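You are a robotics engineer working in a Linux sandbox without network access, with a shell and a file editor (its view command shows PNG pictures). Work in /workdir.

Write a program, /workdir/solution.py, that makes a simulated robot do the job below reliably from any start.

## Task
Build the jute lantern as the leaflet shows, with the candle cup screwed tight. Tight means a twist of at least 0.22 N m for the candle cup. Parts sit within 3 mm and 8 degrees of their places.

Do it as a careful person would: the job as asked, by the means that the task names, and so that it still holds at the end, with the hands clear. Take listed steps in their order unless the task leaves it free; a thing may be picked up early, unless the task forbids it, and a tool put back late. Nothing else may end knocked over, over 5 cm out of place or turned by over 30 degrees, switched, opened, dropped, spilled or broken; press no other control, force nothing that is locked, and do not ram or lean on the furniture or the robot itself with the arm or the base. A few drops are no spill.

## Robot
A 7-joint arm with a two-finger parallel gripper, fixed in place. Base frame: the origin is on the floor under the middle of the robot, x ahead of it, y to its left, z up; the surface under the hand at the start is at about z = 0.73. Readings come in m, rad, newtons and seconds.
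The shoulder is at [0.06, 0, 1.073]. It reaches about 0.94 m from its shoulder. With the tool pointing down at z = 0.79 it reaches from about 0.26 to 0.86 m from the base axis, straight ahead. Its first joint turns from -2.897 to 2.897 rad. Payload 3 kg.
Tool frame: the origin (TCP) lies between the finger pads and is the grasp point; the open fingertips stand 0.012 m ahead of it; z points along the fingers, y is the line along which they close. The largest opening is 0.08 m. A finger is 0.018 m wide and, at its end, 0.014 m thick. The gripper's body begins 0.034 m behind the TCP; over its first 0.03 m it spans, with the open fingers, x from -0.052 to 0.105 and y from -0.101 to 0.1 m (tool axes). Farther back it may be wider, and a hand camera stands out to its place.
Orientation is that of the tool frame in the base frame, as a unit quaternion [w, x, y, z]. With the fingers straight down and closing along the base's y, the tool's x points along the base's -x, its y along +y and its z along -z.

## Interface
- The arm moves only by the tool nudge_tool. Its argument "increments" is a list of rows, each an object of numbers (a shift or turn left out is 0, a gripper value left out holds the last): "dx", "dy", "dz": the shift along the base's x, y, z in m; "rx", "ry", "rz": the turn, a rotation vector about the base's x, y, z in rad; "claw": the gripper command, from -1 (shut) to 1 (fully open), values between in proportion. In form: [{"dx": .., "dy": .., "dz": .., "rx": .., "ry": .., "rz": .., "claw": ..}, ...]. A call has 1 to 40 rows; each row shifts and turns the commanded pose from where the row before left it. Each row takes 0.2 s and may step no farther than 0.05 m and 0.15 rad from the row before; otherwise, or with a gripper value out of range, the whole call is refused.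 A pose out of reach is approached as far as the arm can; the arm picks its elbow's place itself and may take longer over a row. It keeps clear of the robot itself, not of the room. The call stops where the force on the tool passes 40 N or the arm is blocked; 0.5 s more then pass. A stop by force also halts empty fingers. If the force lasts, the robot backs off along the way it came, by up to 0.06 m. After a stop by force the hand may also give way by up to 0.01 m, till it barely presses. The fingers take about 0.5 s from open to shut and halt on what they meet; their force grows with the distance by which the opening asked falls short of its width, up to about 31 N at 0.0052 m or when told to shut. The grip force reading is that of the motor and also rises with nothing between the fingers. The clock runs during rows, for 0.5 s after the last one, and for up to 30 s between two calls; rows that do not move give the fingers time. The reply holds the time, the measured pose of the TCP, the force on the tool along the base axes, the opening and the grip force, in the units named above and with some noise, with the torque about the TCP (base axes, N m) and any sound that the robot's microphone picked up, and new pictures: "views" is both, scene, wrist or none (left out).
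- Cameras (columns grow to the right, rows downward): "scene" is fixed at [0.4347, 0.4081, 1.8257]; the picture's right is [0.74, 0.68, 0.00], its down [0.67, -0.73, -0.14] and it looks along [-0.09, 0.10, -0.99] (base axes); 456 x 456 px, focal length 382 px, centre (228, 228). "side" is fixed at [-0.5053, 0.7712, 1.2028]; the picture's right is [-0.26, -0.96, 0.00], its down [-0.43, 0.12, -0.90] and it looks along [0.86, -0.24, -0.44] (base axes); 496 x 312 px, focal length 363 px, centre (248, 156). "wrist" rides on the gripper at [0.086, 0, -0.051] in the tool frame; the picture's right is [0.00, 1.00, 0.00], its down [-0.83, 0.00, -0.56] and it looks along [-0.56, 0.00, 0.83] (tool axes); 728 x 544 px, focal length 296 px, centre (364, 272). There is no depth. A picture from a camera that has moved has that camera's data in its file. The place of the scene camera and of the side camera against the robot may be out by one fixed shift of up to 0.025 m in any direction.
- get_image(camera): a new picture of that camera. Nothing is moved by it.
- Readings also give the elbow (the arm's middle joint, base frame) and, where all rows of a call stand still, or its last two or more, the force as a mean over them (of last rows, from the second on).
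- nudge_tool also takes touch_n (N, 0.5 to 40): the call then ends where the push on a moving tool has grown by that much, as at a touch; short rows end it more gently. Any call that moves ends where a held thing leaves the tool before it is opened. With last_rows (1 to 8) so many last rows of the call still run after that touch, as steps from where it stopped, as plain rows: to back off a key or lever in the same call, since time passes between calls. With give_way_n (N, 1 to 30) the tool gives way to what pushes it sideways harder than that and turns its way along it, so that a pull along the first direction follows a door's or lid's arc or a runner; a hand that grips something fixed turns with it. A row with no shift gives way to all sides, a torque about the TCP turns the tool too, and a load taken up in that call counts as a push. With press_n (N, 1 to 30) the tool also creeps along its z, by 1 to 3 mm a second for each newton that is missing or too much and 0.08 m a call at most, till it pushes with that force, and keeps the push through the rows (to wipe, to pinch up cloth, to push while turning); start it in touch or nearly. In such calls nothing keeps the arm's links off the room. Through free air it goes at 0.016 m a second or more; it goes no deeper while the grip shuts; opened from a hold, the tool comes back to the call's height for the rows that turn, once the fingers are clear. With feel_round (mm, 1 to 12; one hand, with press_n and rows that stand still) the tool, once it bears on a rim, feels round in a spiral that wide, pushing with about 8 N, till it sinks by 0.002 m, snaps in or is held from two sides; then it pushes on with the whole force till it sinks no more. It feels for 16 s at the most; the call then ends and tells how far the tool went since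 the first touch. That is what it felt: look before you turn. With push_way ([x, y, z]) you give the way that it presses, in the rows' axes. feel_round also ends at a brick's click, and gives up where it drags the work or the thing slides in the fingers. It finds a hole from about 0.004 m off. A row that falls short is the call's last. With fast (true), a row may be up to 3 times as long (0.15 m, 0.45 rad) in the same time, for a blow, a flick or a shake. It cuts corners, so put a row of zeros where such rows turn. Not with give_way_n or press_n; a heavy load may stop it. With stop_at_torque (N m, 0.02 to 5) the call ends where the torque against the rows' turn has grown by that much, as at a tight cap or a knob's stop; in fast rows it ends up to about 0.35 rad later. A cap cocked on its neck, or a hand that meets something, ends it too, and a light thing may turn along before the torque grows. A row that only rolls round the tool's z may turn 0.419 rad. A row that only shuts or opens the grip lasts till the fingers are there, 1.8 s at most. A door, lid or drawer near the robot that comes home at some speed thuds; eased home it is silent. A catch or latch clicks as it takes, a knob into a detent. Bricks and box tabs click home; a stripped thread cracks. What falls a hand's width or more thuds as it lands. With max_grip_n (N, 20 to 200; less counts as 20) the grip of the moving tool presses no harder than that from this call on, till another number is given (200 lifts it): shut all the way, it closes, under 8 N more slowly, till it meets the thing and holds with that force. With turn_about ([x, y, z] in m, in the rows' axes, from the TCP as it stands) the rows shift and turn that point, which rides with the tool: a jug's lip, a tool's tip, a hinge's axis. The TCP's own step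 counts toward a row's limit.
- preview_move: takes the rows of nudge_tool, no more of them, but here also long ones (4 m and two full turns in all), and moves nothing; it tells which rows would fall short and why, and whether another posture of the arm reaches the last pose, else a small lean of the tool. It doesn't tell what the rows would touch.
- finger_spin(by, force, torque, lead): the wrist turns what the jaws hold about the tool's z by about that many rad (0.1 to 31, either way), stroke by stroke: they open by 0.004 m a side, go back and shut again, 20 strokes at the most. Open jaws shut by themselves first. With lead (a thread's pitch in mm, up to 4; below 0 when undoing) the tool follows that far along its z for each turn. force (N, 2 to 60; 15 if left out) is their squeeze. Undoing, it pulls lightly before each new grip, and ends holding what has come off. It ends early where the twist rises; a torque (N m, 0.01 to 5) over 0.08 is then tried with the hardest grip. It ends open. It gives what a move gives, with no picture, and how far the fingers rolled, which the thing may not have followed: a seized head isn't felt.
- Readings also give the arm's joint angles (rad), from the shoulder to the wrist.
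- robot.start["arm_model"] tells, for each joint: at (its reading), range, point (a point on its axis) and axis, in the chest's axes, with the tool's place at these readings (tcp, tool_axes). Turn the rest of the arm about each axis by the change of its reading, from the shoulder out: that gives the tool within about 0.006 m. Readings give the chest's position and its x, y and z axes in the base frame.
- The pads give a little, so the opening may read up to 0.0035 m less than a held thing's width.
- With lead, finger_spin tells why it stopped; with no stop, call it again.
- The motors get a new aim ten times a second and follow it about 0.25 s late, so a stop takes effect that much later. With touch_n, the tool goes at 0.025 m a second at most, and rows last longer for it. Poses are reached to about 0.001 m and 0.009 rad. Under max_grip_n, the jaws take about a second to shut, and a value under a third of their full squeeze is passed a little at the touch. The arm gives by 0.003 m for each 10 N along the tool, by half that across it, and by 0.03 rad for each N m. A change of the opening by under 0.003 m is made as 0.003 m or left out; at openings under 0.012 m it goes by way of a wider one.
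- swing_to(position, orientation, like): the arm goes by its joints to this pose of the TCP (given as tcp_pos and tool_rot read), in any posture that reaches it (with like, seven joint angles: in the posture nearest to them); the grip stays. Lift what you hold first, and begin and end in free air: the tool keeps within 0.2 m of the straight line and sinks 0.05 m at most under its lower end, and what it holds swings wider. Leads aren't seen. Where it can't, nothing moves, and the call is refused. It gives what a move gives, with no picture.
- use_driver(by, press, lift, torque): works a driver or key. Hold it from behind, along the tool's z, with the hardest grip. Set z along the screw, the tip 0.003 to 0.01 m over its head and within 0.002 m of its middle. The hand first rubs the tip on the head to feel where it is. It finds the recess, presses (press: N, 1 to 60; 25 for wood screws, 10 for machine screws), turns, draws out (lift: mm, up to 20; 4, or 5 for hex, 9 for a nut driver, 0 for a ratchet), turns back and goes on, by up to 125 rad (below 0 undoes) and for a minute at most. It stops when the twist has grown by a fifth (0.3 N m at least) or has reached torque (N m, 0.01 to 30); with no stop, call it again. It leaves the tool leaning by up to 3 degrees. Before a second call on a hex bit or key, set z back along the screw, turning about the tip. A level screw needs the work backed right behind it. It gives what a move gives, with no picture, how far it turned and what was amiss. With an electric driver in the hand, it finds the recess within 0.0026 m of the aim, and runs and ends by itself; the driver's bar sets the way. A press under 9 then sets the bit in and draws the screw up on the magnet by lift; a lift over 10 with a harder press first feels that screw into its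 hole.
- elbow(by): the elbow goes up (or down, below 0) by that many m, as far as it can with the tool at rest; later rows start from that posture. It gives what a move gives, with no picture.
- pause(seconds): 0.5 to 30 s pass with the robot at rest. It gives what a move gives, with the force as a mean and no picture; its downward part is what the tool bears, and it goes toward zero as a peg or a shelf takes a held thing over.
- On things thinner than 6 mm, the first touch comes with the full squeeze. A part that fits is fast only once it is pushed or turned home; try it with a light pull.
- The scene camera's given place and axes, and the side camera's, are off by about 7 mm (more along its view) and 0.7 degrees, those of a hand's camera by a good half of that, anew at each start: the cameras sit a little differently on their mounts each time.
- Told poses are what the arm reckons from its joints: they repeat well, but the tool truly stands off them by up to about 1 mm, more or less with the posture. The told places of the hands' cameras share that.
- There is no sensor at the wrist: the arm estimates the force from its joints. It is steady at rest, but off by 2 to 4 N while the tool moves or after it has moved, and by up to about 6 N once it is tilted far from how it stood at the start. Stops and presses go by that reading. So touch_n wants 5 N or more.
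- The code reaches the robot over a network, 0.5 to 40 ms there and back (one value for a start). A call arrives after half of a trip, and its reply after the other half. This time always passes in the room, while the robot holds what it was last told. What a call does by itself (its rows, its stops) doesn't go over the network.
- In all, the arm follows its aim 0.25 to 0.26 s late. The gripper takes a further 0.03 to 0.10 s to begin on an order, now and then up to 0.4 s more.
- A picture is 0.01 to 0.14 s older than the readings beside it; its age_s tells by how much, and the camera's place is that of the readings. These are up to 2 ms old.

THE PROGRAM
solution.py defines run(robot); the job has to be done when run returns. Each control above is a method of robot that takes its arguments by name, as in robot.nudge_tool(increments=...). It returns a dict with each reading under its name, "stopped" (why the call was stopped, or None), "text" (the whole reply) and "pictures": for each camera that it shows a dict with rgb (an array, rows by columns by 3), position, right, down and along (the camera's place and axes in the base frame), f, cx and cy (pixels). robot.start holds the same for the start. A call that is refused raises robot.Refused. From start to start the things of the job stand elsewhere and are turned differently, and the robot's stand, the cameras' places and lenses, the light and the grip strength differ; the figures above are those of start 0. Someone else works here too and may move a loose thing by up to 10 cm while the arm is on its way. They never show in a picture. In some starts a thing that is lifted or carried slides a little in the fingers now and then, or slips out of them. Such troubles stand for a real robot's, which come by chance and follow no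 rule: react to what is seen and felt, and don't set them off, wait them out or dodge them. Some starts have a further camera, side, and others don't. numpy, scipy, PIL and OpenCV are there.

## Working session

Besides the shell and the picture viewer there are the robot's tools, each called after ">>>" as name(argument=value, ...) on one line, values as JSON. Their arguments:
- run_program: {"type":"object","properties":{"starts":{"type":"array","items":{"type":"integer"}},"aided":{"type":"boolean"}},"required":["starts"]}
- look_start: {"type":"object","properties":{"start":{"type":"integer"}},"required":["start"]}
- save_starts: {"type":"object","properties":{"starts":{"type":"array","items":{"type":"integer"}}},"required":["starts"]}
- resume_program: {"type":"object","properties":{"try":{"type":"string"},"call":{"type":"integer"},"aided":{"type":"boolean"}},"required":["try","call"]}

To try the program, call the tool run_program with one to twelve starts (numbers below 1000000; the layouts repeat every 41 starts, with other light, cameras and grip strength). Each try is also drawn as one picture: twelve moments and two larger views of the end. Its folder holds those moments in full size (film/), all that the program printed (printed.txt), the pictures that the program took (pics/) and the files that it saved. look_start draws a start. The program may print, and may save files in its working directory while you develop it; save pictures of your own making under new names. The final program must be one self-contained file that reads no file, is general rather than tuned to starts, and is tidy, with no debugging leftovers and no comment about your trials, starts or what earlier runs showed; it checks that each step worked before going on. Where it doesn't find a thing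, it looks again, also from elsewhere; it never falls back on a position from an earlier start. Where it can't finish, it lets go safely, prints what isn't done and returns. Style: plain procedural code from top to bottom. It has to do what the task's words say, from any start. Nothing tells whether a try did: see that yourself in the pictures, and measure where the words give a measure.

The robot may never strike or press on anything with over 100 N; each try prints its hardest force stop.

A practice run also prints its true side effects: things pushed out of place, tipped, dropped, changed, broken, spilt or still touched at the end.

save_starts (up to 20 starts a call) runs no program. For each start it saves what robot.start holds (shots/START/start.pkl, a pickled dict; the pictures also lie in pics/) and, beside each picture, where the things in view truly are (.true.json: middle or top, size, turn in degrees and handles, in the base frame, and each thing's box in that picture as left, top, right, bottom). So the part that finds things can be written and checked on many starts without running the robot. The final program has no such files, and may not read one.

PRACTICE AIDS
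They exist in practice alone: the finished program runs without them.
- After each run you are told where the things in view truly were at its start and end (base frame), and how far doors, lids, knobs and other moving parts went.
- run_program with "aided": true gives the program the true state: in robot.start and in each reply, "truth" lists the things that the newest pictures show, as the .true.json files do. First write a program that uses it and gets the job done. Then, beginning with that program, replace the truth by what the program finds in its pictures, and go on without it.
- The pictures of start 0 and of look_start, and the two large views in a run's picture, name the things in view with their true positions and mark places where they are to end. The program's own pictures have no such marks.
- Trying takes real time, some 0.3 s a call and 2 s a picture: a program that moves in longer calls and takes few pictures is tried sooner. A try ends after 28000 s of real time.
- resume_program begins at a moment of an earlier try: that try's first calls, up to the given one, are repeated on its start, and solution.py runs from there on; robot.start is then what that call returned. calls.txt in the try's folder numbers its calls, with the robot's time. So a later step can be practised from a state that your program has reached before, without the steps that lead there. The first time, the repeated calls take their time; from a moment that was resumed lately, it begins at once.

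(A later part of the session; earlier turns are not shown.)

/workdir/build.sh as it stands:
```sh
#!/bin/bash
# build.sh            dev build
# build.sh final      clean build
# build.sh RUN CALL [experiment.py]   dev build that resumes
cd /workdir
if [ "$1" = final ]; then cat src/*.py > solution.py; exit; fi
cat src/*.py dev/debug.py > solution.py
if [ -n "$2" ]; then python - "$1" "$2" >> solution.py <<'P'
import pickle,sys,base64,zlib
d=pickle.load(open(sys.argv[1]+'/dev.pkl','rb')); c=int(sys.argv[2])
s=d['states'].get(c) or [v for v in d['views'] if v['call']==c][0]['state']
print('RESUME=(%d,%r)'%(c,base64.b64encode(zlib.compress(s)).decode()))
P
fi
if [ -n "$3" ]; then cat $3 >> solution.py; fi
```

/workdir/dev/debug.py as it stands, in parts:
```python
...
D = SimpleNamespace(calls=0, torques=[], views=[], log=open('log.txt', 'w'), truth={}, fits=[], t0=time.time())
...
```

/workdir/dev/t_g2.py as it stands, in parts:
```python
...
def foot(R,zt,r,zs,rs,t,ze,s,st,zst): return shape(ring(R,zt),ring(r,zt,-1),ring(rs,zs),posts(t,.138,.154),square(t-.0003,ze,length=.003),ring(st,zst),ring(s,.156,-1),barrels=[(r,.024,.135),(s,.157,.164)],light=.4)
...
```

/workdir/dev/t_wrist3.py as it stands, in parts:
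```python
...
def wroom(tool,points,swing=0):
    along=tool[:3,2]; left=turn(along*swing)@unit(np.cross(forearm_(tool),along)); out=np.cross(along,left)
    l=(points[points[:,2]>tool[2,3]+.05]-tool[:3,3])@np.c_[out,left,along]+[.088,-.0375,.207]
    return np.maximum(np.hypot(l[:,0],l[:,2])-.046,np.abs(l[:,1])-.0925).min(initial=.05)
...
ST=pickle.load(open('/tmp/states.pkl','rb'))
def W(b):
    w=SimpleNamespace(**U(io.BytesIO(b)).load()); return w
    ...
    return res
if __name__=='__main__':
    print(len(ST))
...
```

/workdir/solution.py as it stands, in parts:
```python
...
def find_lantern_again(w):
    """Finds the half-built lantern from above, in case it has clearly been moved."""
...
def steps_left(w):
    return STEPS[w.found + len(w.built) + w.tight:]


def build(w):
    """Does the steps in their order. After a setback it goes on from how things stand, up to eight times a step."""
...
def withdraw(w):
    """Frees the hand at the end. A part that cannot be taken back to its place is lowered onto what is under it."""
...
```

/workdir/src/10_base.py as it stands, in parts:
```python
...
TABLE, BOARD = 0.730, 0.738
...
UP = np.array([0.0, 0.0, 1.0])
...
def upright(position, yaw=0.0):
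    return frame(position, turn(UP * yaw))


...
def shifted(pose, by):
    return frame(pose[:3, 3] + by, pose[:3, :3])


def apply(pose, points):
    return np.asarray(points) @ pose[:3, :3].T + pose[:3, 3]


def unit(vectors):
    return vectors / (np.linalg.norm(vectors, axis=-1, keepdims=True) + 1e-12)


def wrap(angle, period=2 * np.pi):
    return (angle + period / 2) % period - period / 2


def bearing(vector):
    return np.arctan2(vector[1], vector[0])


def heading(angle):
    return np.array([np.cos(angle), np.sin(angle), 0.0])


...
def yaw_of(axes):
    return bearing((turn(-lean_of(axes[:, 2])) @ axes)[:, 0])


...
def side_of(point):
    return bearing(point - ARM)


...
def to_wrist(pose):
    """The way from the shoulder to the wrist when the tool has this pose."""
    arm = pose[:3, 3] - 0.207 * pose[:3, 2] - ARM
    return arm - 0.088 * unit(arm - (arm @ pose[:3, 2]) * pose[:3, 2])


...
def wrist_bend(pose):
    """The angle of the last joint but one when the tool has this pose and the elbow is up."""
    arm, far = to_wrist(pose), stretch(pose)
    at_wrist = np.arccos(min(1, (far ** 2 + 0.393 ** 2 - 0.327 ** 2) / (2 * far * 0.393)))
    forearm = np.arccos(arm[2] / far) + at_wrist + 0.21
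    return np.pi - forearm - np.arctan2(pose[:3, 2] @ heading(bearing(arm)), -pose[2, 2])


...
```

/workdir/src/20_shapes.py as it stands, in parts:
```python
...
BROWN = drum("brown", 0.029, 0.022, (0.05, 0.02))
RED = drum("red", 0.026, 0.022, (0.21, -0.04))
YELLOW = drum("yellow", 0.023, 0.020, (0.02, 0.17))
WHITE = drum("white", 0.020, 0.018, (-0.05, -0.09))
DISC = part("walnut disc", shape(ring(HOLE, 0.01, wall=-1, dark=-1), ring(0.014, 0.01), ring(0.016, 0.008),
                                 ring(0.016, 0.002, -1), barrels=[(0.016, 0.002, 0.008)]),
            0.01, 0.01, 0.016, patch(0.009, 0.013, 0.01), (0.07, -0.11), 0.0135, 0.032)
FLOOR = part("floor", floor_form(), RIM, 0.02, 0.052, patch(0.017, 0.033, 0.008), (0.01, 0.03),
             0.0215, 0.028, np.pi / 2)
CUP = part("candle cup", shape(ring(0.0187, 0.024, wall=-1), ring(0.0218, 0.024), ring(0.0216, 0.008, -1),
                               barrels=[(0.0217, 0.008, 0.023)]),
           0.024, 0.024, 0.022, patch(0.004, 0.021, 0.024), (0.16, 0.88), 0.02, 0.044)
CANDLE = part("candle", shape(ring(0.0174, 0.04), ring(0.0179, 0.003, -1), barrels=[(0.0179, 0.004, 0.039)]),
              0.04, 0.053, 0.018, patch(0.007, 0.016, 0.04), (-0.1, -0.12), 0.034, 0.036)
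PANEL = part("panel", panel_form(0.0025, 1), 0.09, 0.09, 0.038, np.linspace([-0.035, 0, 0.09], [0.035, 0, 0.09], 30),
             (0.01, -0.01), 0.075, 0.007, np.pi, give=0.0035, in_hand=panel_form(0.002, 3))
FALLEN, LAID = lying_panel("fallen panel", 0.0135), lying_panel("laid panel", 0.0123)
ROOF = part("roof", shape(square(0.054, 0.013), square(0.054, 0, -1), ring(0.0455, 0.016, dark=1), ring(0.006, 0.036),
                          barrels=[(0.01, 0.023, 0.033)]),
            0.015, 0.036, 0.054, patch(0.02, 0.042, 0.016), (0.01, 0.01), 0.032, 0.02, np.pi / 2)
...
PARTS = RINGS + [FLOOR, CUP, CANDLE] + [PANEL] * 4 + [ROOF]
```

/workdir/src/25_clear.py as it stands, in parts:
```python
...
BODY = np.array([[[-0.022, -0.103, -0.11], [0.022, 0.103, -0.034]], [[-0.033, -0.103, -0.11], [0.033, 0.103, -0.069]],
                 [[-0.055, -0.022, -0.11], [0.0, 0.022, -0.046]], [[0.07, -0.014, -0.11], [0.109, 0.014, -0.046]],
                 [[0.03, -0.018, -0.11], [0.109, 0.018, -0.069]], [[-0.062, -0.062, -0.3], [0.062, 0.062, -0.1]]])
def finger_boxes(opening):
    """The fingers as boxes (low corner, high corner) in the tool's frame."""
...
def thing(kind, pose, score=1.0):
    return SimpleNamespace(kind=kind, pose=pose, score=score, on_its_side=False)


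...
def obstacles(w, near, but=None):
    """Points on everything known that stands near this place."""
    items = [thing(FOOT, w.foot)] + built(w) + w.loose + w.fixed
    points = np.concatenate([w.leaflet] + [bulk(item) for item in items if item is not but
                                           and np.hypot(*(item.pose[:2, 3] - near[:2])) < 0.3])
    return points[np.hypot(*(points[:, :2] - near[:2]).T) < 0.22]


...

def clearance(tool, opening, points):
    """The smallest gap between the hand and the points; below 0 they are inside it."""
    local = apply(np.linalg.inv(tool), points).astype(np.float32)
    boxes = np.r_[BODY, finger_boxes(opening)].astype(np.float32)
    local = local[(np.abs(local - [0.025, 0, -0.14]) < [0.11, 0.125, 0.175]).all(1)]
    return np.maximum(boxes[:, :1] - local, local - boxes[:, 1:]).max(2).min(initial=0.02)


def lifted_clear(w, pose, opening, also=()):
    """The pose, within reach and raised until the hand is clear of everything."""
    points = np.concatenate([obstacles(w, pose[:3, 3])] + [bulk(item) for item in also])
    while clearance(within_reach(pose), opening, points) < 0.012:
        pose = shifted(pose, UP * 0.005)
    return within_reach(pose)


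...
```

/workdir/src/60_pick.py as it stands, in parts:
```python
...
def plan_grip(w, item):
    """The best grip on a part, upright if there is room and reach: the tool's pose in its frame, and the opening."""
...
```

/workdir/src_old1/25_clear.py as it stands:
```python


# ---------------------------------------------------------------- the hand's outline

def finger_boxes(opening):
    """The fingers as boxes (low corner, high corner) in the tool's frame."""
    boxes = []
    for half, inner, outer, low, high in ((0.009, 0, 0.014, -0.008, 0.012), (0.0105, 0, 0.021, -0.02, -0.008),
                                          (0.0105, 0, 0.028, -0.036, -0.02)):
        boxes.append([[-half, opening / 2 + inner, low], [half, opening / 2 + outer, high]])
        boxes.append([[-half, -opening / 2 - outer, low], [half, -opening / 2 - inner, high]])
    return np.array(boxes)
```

```bash
cd /workdir && ls -la runs/*/dev.pkl | awk '{print $5/1e6, $9}' | tr '\n' ' '; df -h . | tail -1; ls runs/*/log.txt | wc -l; grep -h "get_bearings" runs/*/log.txt | tail -3; grep -h "survey" runs/083*/log.txt | tail -3;  grep -h "examine" runs/083*/log.txt | tail -5; cat dev/inject.py; cat dev/x_res.py
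```

```text
9.51545 runs/020_start1/dev.pkl 37.3813 runs/021_start1/dev.pkl 33.4358 runs/022_start1/dev.pkl 3.7e-05 runs/023_start1/dev.pkl 3.7e-05 runs/024_start1/dev.pkl 3.7e-05 runs/025_start1/dev.pkl 36.7975 runs/026_start0/dev.pkl 32.1596 runs/027_start0/dev.pkl 6.07648 runs/028_start0/dev.pkl 3.25999 runs/029_start0/dev.pkl 35.8365 runs/032_start1/dev.pkl 31.4892 runs/032_start12/dev.pkl 25.2218 runs/032_start2/dev.pkl 25.2779 runs/032_start3/dev.pkl 30.4667 runs/032_start5/dev.pkl 30.0459 runs/032_start7/dev.pkl 36.8481 runs/033_start2/dev.pkl 6.00414 runs/038_start12/dev.pkl 28.5618 runs/039_start12/dev.pkl 5.04612 runs/040_start12/dev.pkl 10.0198 runs/041_start12/dev.pkl 14.2374 runs/042_start12/dev.pkl 7.63061 runs/044_start60/dev.pkl 6.74412 runs/045_start60/dev.pkl 24.3846 runs/046_start60/dev.pkl 13.0442 runs/047_start60/dev.pkl 18.035 runs/048_start60/dev.pkl 22.7584 runs/049_start47/dev.pkl 14.2688 runs/050_start47/dev.pkl 3.7e-05 runs/051_start52/dev.pkl 34.8266 runs/052_start52/dev.pkl 20.4818 runs/053_start60/dev.pkl 25.7278 runs/055_start49/dev.pkl 24.9481 runs/058_start46/dev.pkl 3.7e-05 runs/059_start12/dev.pkl 3.7e-05 runs/059_start15/dev.pkl 3.7e-05 runs/059_start5/dev.pkl 3.7e-05 runs/059_start8/dev.pkl 5.29667 runs/063_start95/dev.pkl 14.7252 runs/064_start131/dev.pkl 13.6582 runs/064_start134/dev.pkl 13.3655 runs/064_start87/dev.pkl 16.957 runs/064_start90/dev.pkl 11.3733 runs/064_start93/dev.pkl 13.0168 runs/064_start95/dev.pkl 106.798 runs/066_start128/dev.pkl 78.8347 runs/066_start51/dev.pkl 94.2152 runs/066_start6/dev.pkl 93.3953 runs/066_start93/dev.pkl 34.2579 runs/067_start51/dev.pkl 34.5241 runs/068_start51/dev.pkl 33.9544 runs/069_start93/dev.pkl 9.86529 runs/071_start93/dev.pkl 20.2817 runs/073_start93/dev.pkl 12.2567 runs/074_start93/dev.pkl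 101.164 runs/081_start29/dev.pkl 94.0982 runs/081_start30/dev.pkl 132.307 runs/081_start32/dev.pkl 77.1362 runs/081_start70/dev.pkl 24.3397 runs/082_start32/dev.pkl 38.9141 runs/083_start32/dev.pkl /dev/vda        252G  8.3G   73G  11% /
126
[20 v8] get_bearings e=0.53 foot [278.7, 519.9, 730.6] mount [-0.8, -7.1, 3.9] depth 44.7 leaflet 1053
[20 v8] get_bearings e=0.47 foot [385.0, 484.4, 728.9] mount [1.1, 4.5, 11.5] depth 47.4 leaflet 1161
[20 v8] get_bearings e=0.52 foot [464.6, 220.3, 729.3] mount [-0.4, 2.2, -10.0] depth 0.1 leaflet 1134
[331 v32] survey floor[461,220]89 roof[629,125]57 cup[504,328]81 candle[597,254]80 panel[680,266]79 panel[586,370]78 panel[717,300]74 panel[622,405]52
[270 v15] examine floor e=0.82 at [442.5, 252.7, 737.3] lean 0.0 err [-0.5, -0.3, -0.7] yaw -0.3 pitch 20 open 0.036 wrist 0.1 hold 24.1 room 20.0
[298 v20] TROUBLE in examine the floor has been moved last fit 0.13
[336 v34] examine floor e=0.80 at [461.2, 219.1, 737.5] lean 0.0 err [0.2, 0.1, -0.5] yaw -0.4 pitch 29 open 0.036 wrist 0.2 hold 24.8 room 14.100000381469727
[364 v39] examine floor e=0.87 at [460.9, 219.2, 737.7] lean 0.0 err [-0.1, 0.2, -0.3] yaw 0.5 pitch 11 open 0.036 wrist 0.2 hold 23.1 room 20.0
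[410 v52] examine floor e=0.79 at [460.2, 220.0, 737.5] lean 0.0 err [-0.8, 0.0, -0.5] yaw -0.3 pitch 0 open 0.036 wrist 0.2 hold 21.5 room 16.0

# ---- practice only: lets the held part go at a chosen row of the carry
D.drop = None
_getattr = Counting.__getattr__
def _inj(s, n):
    g = _getattr(s, n)
    if n != 'nudge_tool': return g
    def h(**k):
        if D.drop is not None and getattr(D, 'w', None) and D.w.held:
            rows = k['increments']
            if D.drop < len(rows):
                rows = [dict(r) for r in rows[:D.drop + 3]]; rows[D.drop]['claw'] = claw(min(0.08, D.w.held.width + 0.012)); k['increments'] = rows + [{}] * 2
                log('INJECT', D.w.held.kind.name, 'row', D.drop, mm(D.w.tool[:3, 3])); D.drop = None; D.w.held.width = 1.0
            else: D.drop -= len(rows)
        return g(**k)
    return h
Counting.__getattr__ = _inj
def brief(t): return t and f"{t['name'][-6:]} {t['centre']} yaw {t['yaw']} tilt {t['tilt']} z {t['foot_top_z']}"
_build = build
def one_step(w):
    global STEPS
    S = STEPS; STEPS = S[:len(S) - len(steps_left(w)) + 1]; _build(w); STEPS = S
def shortcut(w):
    """bearings, floor, cup, candle without the drums"""
    global shows
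    D.w = w
    one_step(w); h = BASE
    for k in RINGS: w.built.append(thing(k, upright(UP * h))); h += k.height
    _s = shows; shows = lambda w, v, k, p: k is WHITE or _s(w, v, k, p)
    for _ in range(4): one_step(w)

def experiment(w):
    w.loose = []; w.done = 12; w.held = None
    if w.bench is None: w.bench = np.array(B)
    build(w); free_hand(w)
```

```bash
cd /workdir && cat > dev/t_wrist4.py <<'E'
src=open('/workdir/dev/t_wrist3.py').read().split('def job')[0]; exec(src)
import re
w0=W(ST[0][1][-1]); F0=upright(w0.foot[:3,3],bearing(w0.depth)); LEAF=apply(np.linalg.inv(F0),w0.leaflet)
BUILT=max((W(b).built for _,bs in ST for b in bs),key=len)
NAMES=dict(floor=FLOOR,roof=ROOF,cup=CUP,candle=CANDLE,panel=PANEL,disc=DISC,red=RED,yellow=YELLOW,white=WHITE,brown=BROWN)
L={}
for f in sorted(glob.glob('runs/*/log.txt')):
    t=open(f).read(); s=int(f.split('start')[1].split('/')[0])%41
    g=re.search(r'get_bearings .* foot \[(.*?)\] .* depth (\S+)',t); h=re.search(r'survey (.*)',t)
    if g and h:
        it=re.findall(r'(\w+)\[(-?\d+),(-?\d+)\]',h.group(1))
        if len(it)==15: L[s]=(np.array(g.group(1).split(','),float)/1000,np.radians(float(g.group(2))),it)
def world(s,n,yaw):
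    p,d,it=L[s]; loose=[thing(NAMES[k],upright([int(x)/1000,int(y)/1000,BOARD],d+np.pi/2)) for k,x,y in it]
    for b in BUILT[:n]: loose.pop([i.kind is b.kind for i in loose].index(True))
    return SimpleNamespace(foot=upright(p,yaw),depth=heading(d),leaflet=apply(upright(p,d),LEAF),built=BUILT[:n],loose=loose,fixed=[])
def three(w,item):
    global crowding
    pts=obstacles(w,item.pose[:3,3],but=item); row=[]; H=[]
    for c in old,hard,soft:
        crowding=c
        try: h,o=plan_grip(w,item); row+=[wroom(item.pose@h,pts)]; H.append(h)
        except Trouble: row+=[np.nan]; H.append(np.zeros((4,4)))
    return row+[not np.allclose(H[0],h) for h in H[1:]]
def job(s):
    dice=np.random.default_rng(s); res=[]; normal=[]
    for n in (8,9,13,14):
        w=world(s,n,dice.uniform(0,6.28))
        for item in [i for i in w.loose if i.kind is PARTS[n]]: normal.append([s,n]+three(w,item))
    for k in range(12):
        w=world(s,10+k%4,dice.uniform(0,6.28))
        p=w.foot[:3,3]*[1,1,0]+heading(dice.uniform(0,6.28))*dice.uniform(.11,.2)
        on=abs((p-w.foot[:3,3])@np.cross(UP,w.depth))>.13
        if not -.14<(p-w.foot[:3,3])@w.depth<.12: continue
        res.append([s,len(w.built)]+three(w,thing(FALLEN,upright(p+UP*(BOARD if on else TABLE),dice.uniform(0,3.14)))))
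    return res,normal
if __name__=='__main__':
    print(len(L))
    with mp.Pool(2) as p: O=p.map(job,sorted(L))
    for R in (np.array(sum((o[k] for o in O),[])) for k in (0,1)):
        print(len(R),'changed',R[:,5:].sum(0))
        for k,n in enumerate(('old','hard','soft')): r=R[:,2+k]; print(' ',n,'no room',np.isnan(r).sum(),'hit',(r<0).sum(),'deep',(r<-.01).sum())
    print(R[(R[:,5]>0)|(R[:,2]<.015)])
E
time OMP_NUM_THREADS=1 timeout 550 python3 dev/t_wrist4.py
```

```text
Traceback (most recent call last):
  File "/workdir/dev/t_wrist4.py", line 3, in <module>
    w0=W(ST[0][1][-1]); F0=upright(w0.foot[:3,3],bearing(w0.depth)); LEAF=apply(np.linalg.inv(F0),w0.leaflet)
         ~~~~~~~~^^^^
IndexError: list index out of range

real	0m0.682s
user	0m0.565s
sys	0m0.076s
```

```bash
cd /workdir && sed -i 's/^w0=W(ST\[0\]\[1\]\[-1\])/w0=W(max(ST,key=lambda e:len(e[1]))[1][-1])/' dev/t_wrist4.py && time OMP_NUM_THREADS=1 timeout 550 python3 dev/t_wrist4.py
```

```text
23
181 changed [50. 48.]
  old no room 27 hit 39 deep 33
  hard no room 46 hit 3 deep 1
  soft no room 43 hit 6 deep 2
92 changed [0. 0.]
  old no room 0 hit 0 deep 0
  hard no room 0 hit 0 deep 0
  soft no room 0 hit 0 deep 0
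[[ 3.    13.     0.013  0.013  0.013  0.     0.   ]
 [13.    13.     0.013  0.013  0.013  0.     0.   ]
 [29.    13.     0.013  0.013  0.013  0.     0.   ]
 [30.    13.     0.012  0.012  0.012  0.     0.   ]]
real	1m56.537s
user	3m35.162s
sys	0m11.930s
```

```bash
cd /workdir && grep -H "DROPPED" runs/*/log.txt | grep panel | cut -c6-150 | head -50; grep -H "examine fallen" runs/*/log.txt | cut -c6-20,30-170 | head -50
```

```text
033_start1/log.txt:[199 v56] DROPPED  panel [0.403, -0.41, 0.734] yaw -79.0 tilt 90 z [0.73, 0.737]
033_start1/log.txt:[223 v62] DROPPED  panel [0.403, -0.41, 0.734] yaw -79.0 tilt 90 z [0.73, 0.737] |  panel [0.286, -0.37, 0.752] yaw -112.0 til
033_start1/log.txt:[247 v68] DROPPED  panel [0.403, -0.41, 0.734] yaw -79.0 tilt 90 z [0.73, 0.737] |  panel [0.284, -0.376, 0.751] yaw -103.0 ti
033_start1/log.txt:[271 v74] DROPPED  panel [0.403, -0.41, 0.734] yaw -79.0 tilt 90 z [0.73, 0.737] |  panel [0.284, -0.377, 0.751] yaw -103.0 ti
033_start12/log.txt:[176 v49] DROPPED  panel [0.67, -0.059, 0.783] yaw -94.0 tilt 9 z [0.738, 0.828]
033_start12/log.txt:[203 v56] DROPPED  panel [0.67, -0.059, 0.783] yaw -94.0 tilt 9 z [0.738, 0.828] |  panel [0.655, 0.158, 0.921] yaw -102.0 ti
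033_start12/log.txt:[230 v63] DROPPED  panel [0.671, -0.059, 0.783] yaw -94.0 tilt 9 z [0.738, 0.828] |  panel [0.655, 0.158, 0.921] yaw -102.0 t
033_start12/log.txt:[254 v69] DROPPED  panel [0.671, -0.059, 0.783] yaw -94.0 tilt 9 z [0.738, 0.828] |  panel [0.671, 0.089, 0.768] yaw 166.0 ti
033_start15/log.txt:[174 v49] DROPPED  panel [0.659, 0.116, 0.915] yaw -95.0 tilt 1 z [0.87, 0.96]
033_start15/log.txt:[198 v55] DROPPED  panel [0.658, -0.106, 0.783] yaw -92.0 tilt 9 z [0.738, 0.828] |  panel [0.659, 0.116, 0.915] yaw -95.0 ti
033_start15/log.txt:[222 v61] DROPPED  panel [0.658, -0.106, 0.783] yaw -92.0 tilt 9 z [0.738, 0.828] |  panel [0.659, 0.116, 0.915] yaw -95.0 ti
033_start15/log.txt:[239 v65] DROPPED  panel [0.658, -0.106, 0.783] yaw -92.0 tilt 9 z [0.738, 0.828] |  panel [0.72, -0.106, 0.783] yaw -92.0 ti
033_start2/log.txt:[185 v51] DROPPED  panel [0.498, 0.325, 0.783] yaw -49.0 tilt 9 z [0.738, 0.828]
033_start2/log.txt:[209 v57] DROPPED  panel [0.498, 0.325, 0.783] yaw -49.0 tilt 9 z [0.738, 0.828] |  panel [0.628, 0.253, 0.783] yaw -49.0 tilt
033_start2/log.txt:[247 v67] DROPPED  panel [0.498, 0.325, 0.783] yaw -49.0 tilt 9 z [0.738, 0.828] |  panel [0.628, 0.253, 0.783] yaw -49.0 tilt
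033_start5/log.txt:[173 v49] DROPPED  panel [0.411, 0.453, 0.923] yaw -56.0 tilt 15 z [0.87, 0.976]
033_start5/log.txt:[197 v55] DROPPED  panel [0.411, 0.453, 0.923] yaw -56.0 tilt 15 z [0.87, 0.976] |  panel [0.629, 0.308, 0.783] yaw -47.0 tilt
033_start5/log.txt:[222 v61] DROPPED  panel [0.411, 0.453, 0.923] yaw -56.0 tilt 15 z [0.87, 0.976] |  panel [0.629, 0.309, 0.783] yaw -47.0 tilt
033_start5/log.txt:[249 v68] DROPPED  panel [0.411, 0.453, 0.923] yaw -55.0 tilt 15 z [0.87, 0.976] |  panel [0.629, 0.308, 0.783] yaw -47.0 tilt
033_start8/log.txt:[193 v54] DROPPED  panel [0.659, 0.158, 0.915] yaw -105.0 tilt 4 z [0.87, 0.96]
033_start8/log.txt:[221 v62] DROPPED  panel [0.652, 0.159, 0.952] yaw -106.0 tilt 23 z [0.907, 0.997] |  panel [0.659, 0.158, 0.915] yaw -105.0 t
033_start8/log.txt:[248 v69] DROPPED  panel [0.654, 0.164, 0.951] yaw -98.0 tilt 28 z [0.907, 0.994] |  panel [0.742, 0.251, 0.738] yaw 26.0 tilt
034_start1/log.v24] examine fallen panel e=0.73 at [345.1, -429.5, 744.1] lean 15.6 err [0.3, -0.5, -0.6] yaw 89.3 pitch 0 open 0.080 wrist 1.5 room -0.6000
034_start1/log.v39] examine fallen panel e=0.67 at [346.0, -428.6, 743.1] lean 19.9 err [-0.3, 0.2, -0.6] yaw 89.7 pitch 0 open 0.080 wrist 1.5 room -0.5
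034_start1/log.v54] examine fallen panel e=0.64 at [346.6, -429.5, 743.3] lean 19.4 err [-0.7, -0.7, -0.4] yaw 89.5 pitch 0 open 0.080 wrist 1.5 room 0.6999
034_start1/log.v69] examine fallen panel e=0.70 at [347.7, -430.0, 743.2] lean 19.0 err [-0.6, -0.1, -0.5] yaw 89.8 pitch 0 open 0.080 wrist 1.5 room -1.100
034_start1/log.v84] examine fallen panel e=0.67 at [282.8, -374.3, 747.2] lean 19.9 err [0.0, -0.2, 0.5] yaw 88.8 pitch 20 open 0.080 wrist 3.1 room 4.69999
034_start1/log.v112] examine fallen panel e=0.75 at [349.7, -431.4, 735.1] lean 6.1 err [-0.7, -0.5, 0.6] yaw -89.4 pitch 11 open 0.080 wrist 1.5 room 1.600
034_start1/log.v127] examine fallen panel e=0.77 at [350.3, -431.7, 735.1] lean 5.9 err [-0.1, -0.8, 0.6] yaw 90.0 pitch 0 open 0.080 wrist 1.5 room -2.0
037_start12/log v35] examine fallen panel e=0.72 at [622.1, 47.3, 735.3] lean 7.9 err [0.1, -0.2, -0.2] yaw -90.0 pitch 0 open 0.080 wrist 0.4 room 3.599999
037_start12/log v42] examine fallen panel e=0.70 at [621.5, 49.9, 735.1] lean 7.5 err [-0.5, 0.3, -0.5] yaw 89.9 pitch 0 open 0.080 wrist 0.4 room 1.8999999
037_start12/log v49] examine fallen panel e=0.73 at [622.1, 51.2, 735.0] lean 7.5 err [0.1, 0.7, -0.6] yaw -89.8 pitch 11 open 0.080 wrist 0.4 room 8.899999
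037_start12/log v56] examine fallen panel e=0.71 at [622.2, 51.0, 734.7] lean 7.4 err [0.2, 0.5, -0.8] yaw -89.9 pitch 11 open 0.080 wrist 0.4 room 20.0
037_start12/log v63] examine fallen panel e=0.71 at [622.5, 52.7, 734.4] lean 7.2 err [-0.5, 0.2, -1.1] yaw 89.5 pitch 11 open 0.080 wrist 0.4 room 11.30000
037_start12/log v70] examine fallen panel e=0.70 at [621.5, 54.2, 734.7] lean 7.2 err [-0.5, -0.4, -0.8] yaw 89.4 pitch 11 open 0.080 wrist 0.4 room 20.0
037_start12/log v78] examine fallen panel e=0.75 at [621.5, 54.8, 734.6] lean 7.1 err [-0.5, 0.3, -0.9] yaw -89.9 pitch 11 open 0.080 wrist 0.5 room 20.0
037_start12/log v85] examine fallen panel e=0.73 at [621.0, 55.3, 734.6] lean 7.1 err [0.1, 0.7, -0.9] yaw 89.8 pitch 11 open 0.080 wrist 0.5 room 13.199999
038_start12/log v2] examine fallen panel e=0.73 at [622.2, 47.4, 735.1] lean 7.9 err [0.2, -0.1, -0.4] yaw -90.0 pitch 0 open 0.080 wrist 0.4 room 3.5999999
039_start12/log v2] examine fallen panel e=0.71 at [622.2, 47.3, 735.4] lean 8.0 err [0.2, -0.2, -0.2] yaw -90.0 pitch 0 open 0.080 wrist 0.4 room 3.5999999
039_start12/log v15] examine fallen panel e=0.71 at [547.8, 35.1, 737.7] lean 9.8 err [-0.1, -0.3, -0.9] yaw -89.4 pitch 0 open 0.080 wrist 1.0 room 6.59999
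039_start12/log v28] examine fallen panel e=0.74 at [548.2, 36.9, 736.9] lean 9.2 err [-0.7, 0.4, -0.6] yaw -89.8 pitch 0 open 0.080 wrist 1.0 room 7.099999
042_start12/log v6] examine fallen panel e=0.71 at [622.1, 47.5, 734.9] lean 7.9 err [0.1, -0.0, -0.6] yaw -90.0 pitch 0 open 0.080 wrist 0.4 room 3.5999999
054_start56/log v184] examine fallen panel e=0.41 at [604.2, -323.4, 744.9] lean 0.0 err [-96.8, -169.4, -27.6] yaw -67.3 pitch 0 open 0.080 wrist 1.3 room 
054_start56/log v201] examine fallen panel e=0.35 at [572.3, -305.1, 747.8] lean 0.0 err [-128.7, -149.1, -24.7] yaw -14.6 pitch 29 open 0.080 wrist -1.8 ro
054_start56/log v208] examine fallen panel e=0.37 at [568.6, -325.1, 746.5] lean 0.0 err [-132.4, -169.1, -26.0] yaw 77.2 pitch 0 open 0.080 wrist -0.2 room
054_start56/log v225] examine fallen panel e=0.40 at [594.0, -322.4, 745.3] lean 0.0 err [-105.0, -164.4, -27.2] yaw -67.2 pitch 0 open 0.080 wrist 1.3 room
054_start56/log0 v232] examine fallen panel e=0.42 at [568.9, -328.1, 746.9] lean 0.0 err [-130.1, -170.1, -25.6] yaw 77.0 pitch 0 open 0.080 wrist -0.2 roo
057_start56/log v29] examine fallen panel e=0.72 at [516.3, -59.6, 738.0] lean 0.0 err [0.3, -0.6, -0.5] yaw -89.5 pitch 0 open 0.080 wrist 1.4 room 20.0
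057_start56/log v42] examine fallen panel e=0.70 at [696.8, -246.2, 749.2] lean 0.0 err [-0.2, -0.2, -0.3] yaw 89.9 pitch 0 open 0.080 wrist -0.5 room 16.10
057_start56/log v53] examine fallen panel e=0.75 at [501.3, -58.4, 738.2] lean 0.0 err [-0.7, -0.4, -0.3] yaw -89.9 pitch 0 open 0.080 wrist -0.7 room 20.0
060_start15/logv31] examine fallen panel e=0.67 at [507.6, -45.2, 738.3] lean 0.0 err [0.6, -0.2, -0.2] yaw -89.5 pitch 0 open 0.080 wrist 0.8 room 13.19999
060_start15/log v49] examine fallen panel e=0.70 at [497.7, -49.2, 737.8] lean 0.0 err [-0.3, -0.2, -0.7] yaw 89.8 pitch 0 open 0.080 wrist -1.4 room 19.0
060_start5/log.31] examine fallen panel e=0.77 at [454.3, 174.0, 737.8] lean 0.0 err [0.3, 0.0, -0.7] yaw 89.5 pitch 0 open 0.080 wrist 0.3 room 9.899999618
060_start5/log.v49] examine fallen panel e=0.79 at [463.9, 170.5, 737.8] lean 0.0 err [-0.1, 0.5, -0.7] yaw -89.7 pitch 0 open 0.080 wrist -0.4 room 20.0
060_start5/log.v67] examine fallen panel e=0.65 at [606.8, 285.5, 748.9] lean 0.0 err [-0.2, -0.5, -0.6] yaw 89.5 pitch 0 open 0.080 wrist -0.5 room 10.3999
060_start5/log.v124] examine fallen panel e=0.74 at [455.3, 199.5, 743.7] lean 7.6 err [-0.6, -0.1, 0.2] yaw -89.8 pitch 0 open 0.080 wrist -1.3 room 14.300
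060_start5/log.v133] examine fallen panel e=0.75 at [452.9, 160.5, 745.2] lean 0.0 err [-0.1, 0.5, -0.3] yaw -90.0 pitch 0 open 0.080 wrist 1.5 room 11.5
060_start5/log.v148] examine fallen panel e=0.73 at [613.7, 297.7, 748.8] lean 0.0 err [-0.3, -0.3, -0.7] yaw -89.7 pitch 0 open 0.080 wrist -0.7 room 6.699
060_start5/log.v157] examine fallen panel e=0.78 at [455.5, 159.5, 745.4] lean 0.0 err [-0.5, -0.5, -0.1] yaw 90.0 pitch 0 open 0.080 wrist 1.5 room 13.0
060_start5/log.v171] examine fallen panel e=0.82 at [556.7, 237.9, 738.0] lean 0.0 err [-0.3, -0.1, -0.5] yaw 89.6 pitch 0 open 0.080 wrist -0.4 room 5.8000
060_start5/log.v174] examine fallen panel e=0.59 at [446.0, 150.1, 737.8] lean 0.0 err [-0.0, 0.1, -0.7] yaw 89.7 pitch 0 open 0.080 wrist -1.5 room 7.59999
060_start5/log.v181] examine fallen panel e=0.70 at [424.1, 186.1, 745.6] lean 0.0 err [0.1, 0.1, 0.1] yaw -89.9 pitch 0 open 0.080 wrist -0.5 room 20.0
060_start5/log.v196] examine fallen panel e=0.62 at [618.6, 299.8, 749.4] lean 0.0 err [-0.4, -0.2, -0.1] yaw 89.6 pitch 0 open 0.080 wrist -0.6 room 13.300
060_start5/log.v212] examine fallen panel e=0.78 at [453.3, 160.8, 745.1] lean 0.0 err [-0.7, -0.2, -0.4] yaw 89.7 pitch 0 open 0.080 wrist 1.5 room 12.1000
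060_start8/log.31] examine fallen panel e=0.72 at [463.9, -47.9, 737.6] lean 0.0 err [0.9, 0.1, -0.9] yaw 89.8 pitch 0 open 0.080 wrist 0.8 room 20.0
060_start8/log.v49] examine fallen panel e=0.77 at [474.4, -53.8, 737.4] lean 0.0 err [0.4, 0.2, -1.1] yaw -89.7 pitch 0 open 0.080 wrist 0.1 room 12.300000
060_start8/log.v67] examine fallen panel e=0.73 at [480.0, -62.5, 737.6] lean 0.0 err [0.0, 0.5, -0.9] yaw -89.6 pitch 0 open 0.080 wrist -0.7 room 20.0
060_start8/log.v89] examine fallen panel e=0.69 at [474.6, -52.8, 737.5] lean 0.0 err [0.6, 0.2, -1.0] yaw 89.9 pitch 0 open 0.080 wrist 0.1 room 13.1000003
061_start0/log.v87] examine fallen panel e=0.77 at [483.8, 254.9, 737.4] lean 0.0 err [-0.2, -0.1, -1.1] yaw 89.6 pitch 0 open 0.080 wrist 0.1 room 20.0
061_start0/log. v293] examine fallen panel e=0.76 at [463.4, 282.8, 737.7] lean 0.0 err [0.4, -0.2, -0.8] yaw 89.3 pitch 0 open 0.080 wrist -1.0 room 8.6000
061_start0/log. v318] examine fallen panel e=0.74 at [439.7, 330.5, 745.0] lean 0.0 err [-0.3, -0.5, -0.5] yaw -89.7 pitch 0 open 0.080 wrist 0.1 room 15.60
061_start0/log. v330] examine fallen panel e=0.71 at [441.9, 332.2, 744.8] lean 0.0 err [-0.1, 0.2, -0.7] yaw -89.7 pitch 0 open 0.080 wrist 0.1 room 7.6999
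```

```bash
cd /workdir && python3 - <<'E'
p='src/25_clear.py'; s=open(p).read()
old=s[s.index('def clearance('):s.index('def lifted_clear')]
new='''def wrist_clearance(tool, points):
    """The smallest gap between the points and the wrist: a drum that stands out to the arm's left and sways a little."""
    along, outwards = tool[:3, 2], heading(bearing(to_wrist(tool)))
    slope = np.arctan2(along @ outwards, -along[2]) + max(0.2, wrist_bend(tool))
    left = unit(np.cross(np.sin(slope) * outwards - np.cos(slope) * UP, along))
    local = (points[points[:, 2] > tool[2, 3]] - tool[:3, 3]) @ np.c_[np.cross(along, left), left, along]
    ahead, aside, down = np.abs(local + [0.088, -0.038, 0.207]).T
    return np.maximum(np.hypot(np.maximum(0, ahead - 0.015), down) - 0.046, aside - 0.105).min(initial=0.02)


def clearance(tool, opening, points):
    """The smallest gap between the points and the hand or wrist; below 0 they are inside it."""
    local = apply(np.linalg.inv(tool), points).astype(np.float32)
    boxes = np.r_[BODY, finger_boxes(opening)].astype(np.float32)
    local = local[(np.abs(local - [0.025, 0, -0.14]) < [0.11, 0.125, 0.175]).all(1)]
    return np.maximum(boxes[:, :1] - local, local - boxes[:, 1:]).max(2).min(initial=wrist_clearance(tool, points))


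'''
open(p,'w').write(s.replace(old,new))
E
cat > dev/t_wrist5.py <<'E'
exec(open('/workdir/dev/t_wrist4.py').read().split('def three')[0])
WC=wrist_clearance
def plan(w,item):
    try: return plan_grip(w,item)[0]
    except Trouble: return None
def job(s):
    global wrist_clearance
    dice=np.random.default_rng(s); res=[]; normal=[]
    for n in list(range(11))+[13,14]:
        w=world(s,n,dice.uniform(0,6.28))
        for item in [i for i in w.loose if i.kind is PARTS[n]]:
            wrist_clearance=lambda t,p:.02; h=plan(w,item); wrist_clearance=WC
            if h is not None: normal.append([s,n,WC(item.pose@h,obstacles(w,item.pose[:3,3],but=item))])
    for k in range(10):
        w=world(s,13,dice.uniform(0,6.28)); w.loose=[i for i in w.loose if i.kind is not PANEL]
        p=w.foot[:3,3]*[1,1,0]+heading(dice.uniform(0,6.28))*dice.uniform(.11,.17)
        on=abs((p-w.foot[:3,3])@np.cross(UP,w.depth))>.13
        if not -.14<(p-w.foot[:3,3])@w.depth<.12: continue
        P=upright(p+UP*(BOARD if on else TABLE),dice.uniform(0,3.14)); away=unit((p-w.foot[:3,3])*[1,1,0])
        if plan(w,thing(FALLEN,P)) is not None: res.append(None); continue
        res.append((s,round(wrap(bearing(away)-side_of(w.foot[:3,3])),1),round(np.hypot(*(p-w.foot[:3,3])[:2]),2),round(wrap(yaw_of(P[:3,:3])-bearing(away),np.pi),1),
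          ' '.join(''.join('.x'[plan(w,thing(FALLEN,shifted(P@upright([0,0,0],a),away*d))) is not None] for a in np.arange(-2,4)*np.pi/6) for d in (0,.04))))
    return res,normal
if __name__=='__main__':
    with mp.Pool(2) as p: O=p.map(job,sorted(L)[::2]+sorted(L)[1:8:2])
    R=sum((o[0] for o in O),[]); N=np.array(sum((o[1] for o in O),[])); print(len(N),N[N[:,2]<.012])
    print(len(R),sum(r is not None for r in R))
    for r in sorted((r for r in R if r),key=lambda r:r[1]): print(*r)
E
time OMP_NUM_THREADS=1 timeout 550 python3 dev/t_wrist5.py
```

```text
304 [[14.    13.     0.012]]
126 27
10 -3.1 0.13 1.5 xx.xxx xxxxxx
29 -2.8 0.12 -1.3 xx.xxx xxxxxx
1 -2.6 0.11 -0.9 x..xxx x.xxxx
16 -2.3 0.11 -1.1 x..xxx xxxxxx
1 -2.2 0.12 -1.3 xx.xxx xxxxxx
1 -1.7 0.13 -1.1 x..xxx xxxxxx
10 -1.5 0.17 1.5 xx.xxx xxxxxx
18 -1.4 0.12 -1.5 xx.xxx xx.xxx
29 -1.3 0.14 -0.3 x..x.. ...xx.
14 -1.1 0.13 -1.5 x..xxx x.xx.x
6 -0.9 0.14 -0.7 .x..xx .x..xx
6 -0.9 0.11 1.4 x..x.. .x.x..
32 -0.9 0.14 -0.6 .x..x. x...x.
4 -0.8 0.12 -0.8 ...... ......
18 -0.8 0.12 1.1 .x.... ...x..
5 -0.8 0.15 -0.1 ...... ......
7 -0.8 0.14 1.2 ...... ......
32 -0.7 0.12 -1.5 x..... x.....
2 -0.5 0.11 -1.6 ...... ......
8 -0.4 0.12 1.3 ...... ......
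32 0.0 0.11 -0.5 ...... ......
8 0.3 0.13 0.8 ...x.x ......
14 0.3 0.12 -0.7 ...... ......
10 0.5 0.12 -1.4 xx.xxx xxxxxx
7 0.5 0.11 -1.0 x..... ......
5 1.8 0.12 1.4 xx.xxx xxxxxx
1 2.7 0.14 -1.5 x..xxx xxxxxx
real	2m2.983s
user	3m35.424s
sys	0m14.049s
```

```bash
cd /workdir && ./build.sh && python3 -m py_compile solution.py
```

```text
(no output)
```

>>> run_program(starts=[206])

```text
start 206: the program ran to its end; ended at 974 s after 549 calls; force stops 0; side effects: none; picture: runs/086_start206/film.png
truly, at the start (base frame, m): wound drum middle [0.477, -0.231, 0.749], turned -126.0 degrees; walnut disc middle [0.475, 0.016, 0.743], turned 58.0 degrees; wound drum middle [0.569, 0.065, 0.749], turned -155.0 degrees; walnut disc middle [0.481, -0.115, 0.743], turned 91.0 degrees; wound drum middle [0.668, -0.109, 0.748], turned 89.0 degrees; walnut disc middle [0.425, -0.07, 0.743], turned 60.0 degrees; wound drum middle [0.504, -0.047, 0.747], turned -61.0 degrees; slotted lantern floor middle [0.105, -0.387, 0.748], turned -54.0 degrees; battery candle middle [0.185, -0.473, 0.764], turned 21.0 degrees; wound shade panel middle [0.215, -0.499, 0.783], turned -133.0 degrees; wound shade panel middle [0.252, -0.533, 0.783], turned -133.0 degrees; wound shade panel middle [0.12, -0.602, 0.783], turned -133.0 degrees; wound shade panel middle [0.157, -0.636, 0.783], turned -133.0 degrees; lantern roof middle [-0.055, -0.514, 0.756], turned 147.0 degrees; candle cup middle [0.028, -0.599, 0.75], turned -34.0 degrees; lantern foot middle [0.343, -0.315, 0.813], turned -135.0 degrees
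truly, at the end (base frame, m): wound drum middle [0.343, -0.314, 0.765], turned -170.0 degrees; walnut disc middle [0.343, -0.315, 0.781], turned -31.0 degrees; wound drum middle [0.343, -0.315, 0.797], turned 116.0 degrees; walnut disc middle [0.343, -0.315, 0.813], turned 47.0 degrees; wound drum middle [0.343, -0.315, 0.828], turned 44.0 degrees; walnut disc middle [0.343, -0.315, 0.843], turned 16.0 degrees; wound drum middle [0.343, -0.315, 0.857], turned -127.0 degrees; slotted lantern floor middle [0.343, -0.315, 0.876], turned -67.0 degrees; battery candle middle [0.342, -0.315, 0.924], turned 66.0 degrees; wound shade panel middle [0.326, -0.275, 0.917], turned -157.0 degrees; wound shade panel middle [0.36, -0.355, 0.917], turned -157.0 degrees; wound shade panel middle [0.382, -0.299, 0.917], turned 113.0 degrees; wound shade panel middle [0.303, -0.332, 0.917], turned 113.0 degrees; lantern roof middle [0.342, -0.315, 0.97], turned -157.0 degrees; candle cup middle [0.343, -0.315, 0.898], turned 144.0 degrees; lantern foot middle [0.343, -0.315, 0.813], turned -156.0 degrees
The lantern is built.
```

```bash
cd /workdir && grep "=====" runs/086_start206/log.txt | tail -3; cat > /tmp/exp.py <<'E'

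def experiment(w):
    w.loose = []; w.foot = w.foot @ upright([0, 0, 0], 0.1); D.calls = 639
    find_lantern_again(w); build(w); withdraw(w); print('left', len(steps_left(w)))
E
c=$(grep "=====" runs/086_start206/log.txt | tail -2 | head -1 | sed 's/\[\([0-9]*\) .*/\1/'); ./build.sh runs/086_start206 $c /tmp/exp.py; python3 -m py_compile solution.py
```

```text
[457 v125] ===== 14 panel
[484 v131] ===== 15 panel
[511 v137] ===== 16 roof
```

>>> resume_program(try="085_start206", call=639)

```text
start 206: the program ran to its end; ended at 1404 s after 102 calls; force stops 0; side effects: none; picture: runs/087_start206/film.png
truly, at the start (base frame, m): wound drum middle [0.477, -0.231, 0.749], turned -126.0 degrees; walnut disc middle [0.475, 0.016, 0.743], turned 58.0 degrees; wound drum middle [0.569, 0.065, 0.749], turned -155.0 degrees; walnut disc middle [0.481, -0.115, 0.743], turned 91.0 degrees; wound drum middle [0.668, -0.109, 0.748], turned 89.0 degrees; walnut disc middle [0.425, -0.07, 0.743], turned 60.0 degrees; wound drum middle [0.504, -0.047, 0.747], turned -61.0 degrees; slotted lantern floor middle [0.105, -0.387, 0.748], turned -54.0 degrees; battery candle middle [0.185, -0.473, 0.764], turned 21.0 degrees; wound shade panel middle [0.215, -0.499, 0.783], turned -133.0 degrees; wound shade panel middle [0.252, -0.533, 0.783], turned -133.0 degrees; wound shade panel middle [0.12, -0.602, 0.783], turned -133.0 degrees; wound shade panel middle [0.157, -0.636, 0.783], turned -133.0 degrees; lantern roof middle [-0.055, -0.514, 0.756], turned 147.0 degrees; candle cup middle [0.028, -0.599, 0.75], turned -34.0 degrees; lantern foot middle [0.343, -0.315, 0.813], turned -135.0 degrees
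truly, at the end (base frame, m): wound drum middle [0.346, -0.315, 0.765], turned -172.0 degrees; walnut disc middle [0.345, -0.315, 0.781], turned -52.0 degrees; wound drum middle [0.346, -0.315, 0.797], turned 112.0 degrees; walnut disc middle [0.345, -0.315, 0.813], turned 58.0 degrees; wound drum middle [0.345, -0.315, 0.828], turned 41.0 degrees; walnut disc middle [0.346, -0.315, 0.843], turned 12.0 degrees; wound drum middle [0.346, -0.315, 0.857], turned -102.0 degrees; slotted lantern floor middle [0.346, -0.315, 0.876], turned -69.0 degrees; battery candle middle [0.346, -0.316, 0.924], turned 71.0 degrees; wound shade panel middle [0.33, -0.275, 0.917], turned -158.0 degrees; wound shade panel middle [0.386, -0.299, 0.917], turned 112.0 degrees; wound shade panel middle [0.362, -0.355, 0.917], turned -159.0 degrees; wound shade panel middle [0.306, -0.33, 0.917], turned 112.0 degrees; lantern roof middle [0.346, -0.316, 0.97], turned -158.0 degrees; candle cup middle [0.346, -0.315, 0.898], turned 152.0 degrees; lantern foot middle [0.346, -0.315, 0.813], turned -159.0 degrees
left 0
```

```bash
cd /workdir; cut -c1-210 runs/087_start206/log.txt
```

```text
[643 v1] find_lantern_again [345.9, -315.2, 730.0]
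[643 v1] ===== 15 panel
[655 v5] rummage fallen panel 0.47@[328.0, -427.3, 729.5] lean 4 .
[655 v5] survey roof[-56,-515]61 panel[328,-427]46 panel[199,-550]20
[666 v8] examine fallen panel e=0.72 at [326.1, -428.7, 733.1] lean 5.3  pitch 29 open 0.080 wrist -1.8 hold 16.8 room -1.399999976158142
[673 v9] take e=0.72 bias [-1.6, -0.0, -0.8] width 63.0 f 15.7 inhand [17.3, -0.0, 28.8] j [-1.2  0.6  0.1  2.1  0.4  0.8  0.6]
[677 v9]   stop  [0.1345, -0.3865, 0.7563] [0.3, -0.6, -0.7] 0.063
[679 v9] set_down [105.3, -387.2, 738.0] F [-0.1, 1.2, -2.2] j [-1.2  0.3 -0.   2.5 -0.9  0.6 -0.5]
[685 v11] examine laid panel e=0.79 at [104.3, -386.7, 737.7] lean 0.0  pitch 40 open 0.080 wrist -2.4 hold 16.2 room 20.0
[691 v12] take e=0.80 bias [0.5, -0.0, -0.2] width 63.0 f 16.1 inhand [12.6, -0.1, 31.6] j [-1.5  0.4 -0.2  2.5  1.2  0.8  0.3]
[697 v14] check_grip e=0.72 n=61 slide [0.3, 1.6, 1.9] twist [-0.  -5.2 -0.2] 
[697 v14] locate e=0.79 top [345.6, -314.5, 885.3] moved [-0.3, 0.7, -0.7] yaw 21.5 lean [ 0.04 -0.08]
[700 v14] insert calls 2 off [-0.6, -0.2, 1.3] F [0.5, 1.9, 3.9]
[704 v15] is_seated True panel views 1 like 0.41 e=0.24 off [15.6, 5.9, 1.5]  t=1349 real=1818
[704 v15] ===== 16 roof
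[706 v16] look_into e=0.63 seen [1.2, -1.0, -0.0] moved [1.2, -1.0, -0.0]
[706 v16] leaning_panels views 1 leaning 0 tilts []
[711 v18] examine roof e=0.60 at [-54.8, -514.8, 737.7] lean 0.0  pitch 0 open 0.036 wrist -0.1 hold 32.0 room 20.0
[717 v19] take e=0.64 bias [-0.3, -0.6, -0.7] width 19.2 f 27.8 inhand [-0.2, -0.2, 32.5] j [-1.6  0.5 -0.2  2.3  0.2  0.4 -0.8]
[723 v21] check_grip e=0.58 n=1 slide [0.2, 0.2, -0.2] twist [ 0.2 -0.2  0.1] 
[723 v21] locate e=0.51 top [346.8, -315.5, 885.3] moved [0.0, 0.0, 0.0] yaw 21.5 lean [ 0.04 -0.08]
[727 v21] insert calls 2 off [0.6, -0.8, 2.2] F [-0.8, 0.9, 1.3]
[737 v23] roof_offset [-0.6, -0.1, 0.0] e=0.58 []
[739 v24] is_seated True roof views 1 like 1.00 e=0.57 off [-0.5, 0.1, -0.4]  t=1402 real=1881
```

```bash
cd /workdir && sed -i "s/The smallest gap between the points and the wrist: a drum that stands out to the arm's left and sways a little./The smallest gap between the points and the wrist, which stands out to the arm's left and sways a little./" src/25_clear.py && ./build.sh final && python3 -m py_compile solution.py && awk 'length>120' solution.py | wc -l; md5sum solution.py; diff runs/085_start207/solution.py solution.py; grep -nE "open\(|pickle|truth|imwrite" solution.py; ls runs | sed 's/.*start//' | sort -nu | tr '\n' ' '; cp -r src src_old10
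```

```text
0
cb46faf37b6b2ae2c0638b6605143705  solution.py
382a383,392
> def wrist_clearance(tool, points):
>     """The smallest gap between the points and the wrist, which stands out to the arm's left and sways a little."""
>     along, outwards = tool[:3, 2], heading(bearing(to_wrist(tool)))
>     slope = np.arctan2(along @ outwards, -along[2]) + max(0.2, wrist_bend(tool))
>     left = unit(np.cross(np.sin(slope) * outwards - np.cos(slope) * UP, along))
>     local = (points[points[:, 2] > tool[2, 3]] - tool[:3, 3]) @ np.c_[np.cross(along, left), left, along]
>     ahead, aside, down = np.abs(local + [0.088, -0.038, 0.207]).T
>     return np.maximum(np.hypot(np.maximum(0, ahead - 0.015), down) - 0.046, aside - 0.105).min(initial=0.02)
> 
> 
384c394
<     """The smallest gap between the hand and the points; below 0 they are inside it."""
---
>     """The smallest gap between the points and the hand or wrist; below 0 they are inside it."""
388c398
<     return np.maximum(boxes[:, :1] - local, local - boxes[:, 1:]).max(2).min(initial=0.02)
---
>     return np.maximum(boxes[:, :1] - local, local - boxes[:, 1:]).max(2).min(initial=wrist_clearance(tool, points))
0 1 2 3 4 5 6 7 8 9 10 11 12 13 14 15 16 17 18 20 21 22 23 24 25 26 27 28 29 30 31 32 33 34 35 36 37 38 39 40 41 42 43 44 45 46 47 48 49 50 51 52 53 54 55 56 57 58 60 70 82 87 88 90 93 95 97 100 101 128 131 134 138 144 145 155 206 207 209 212 214 217 219 221 222 224 
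```

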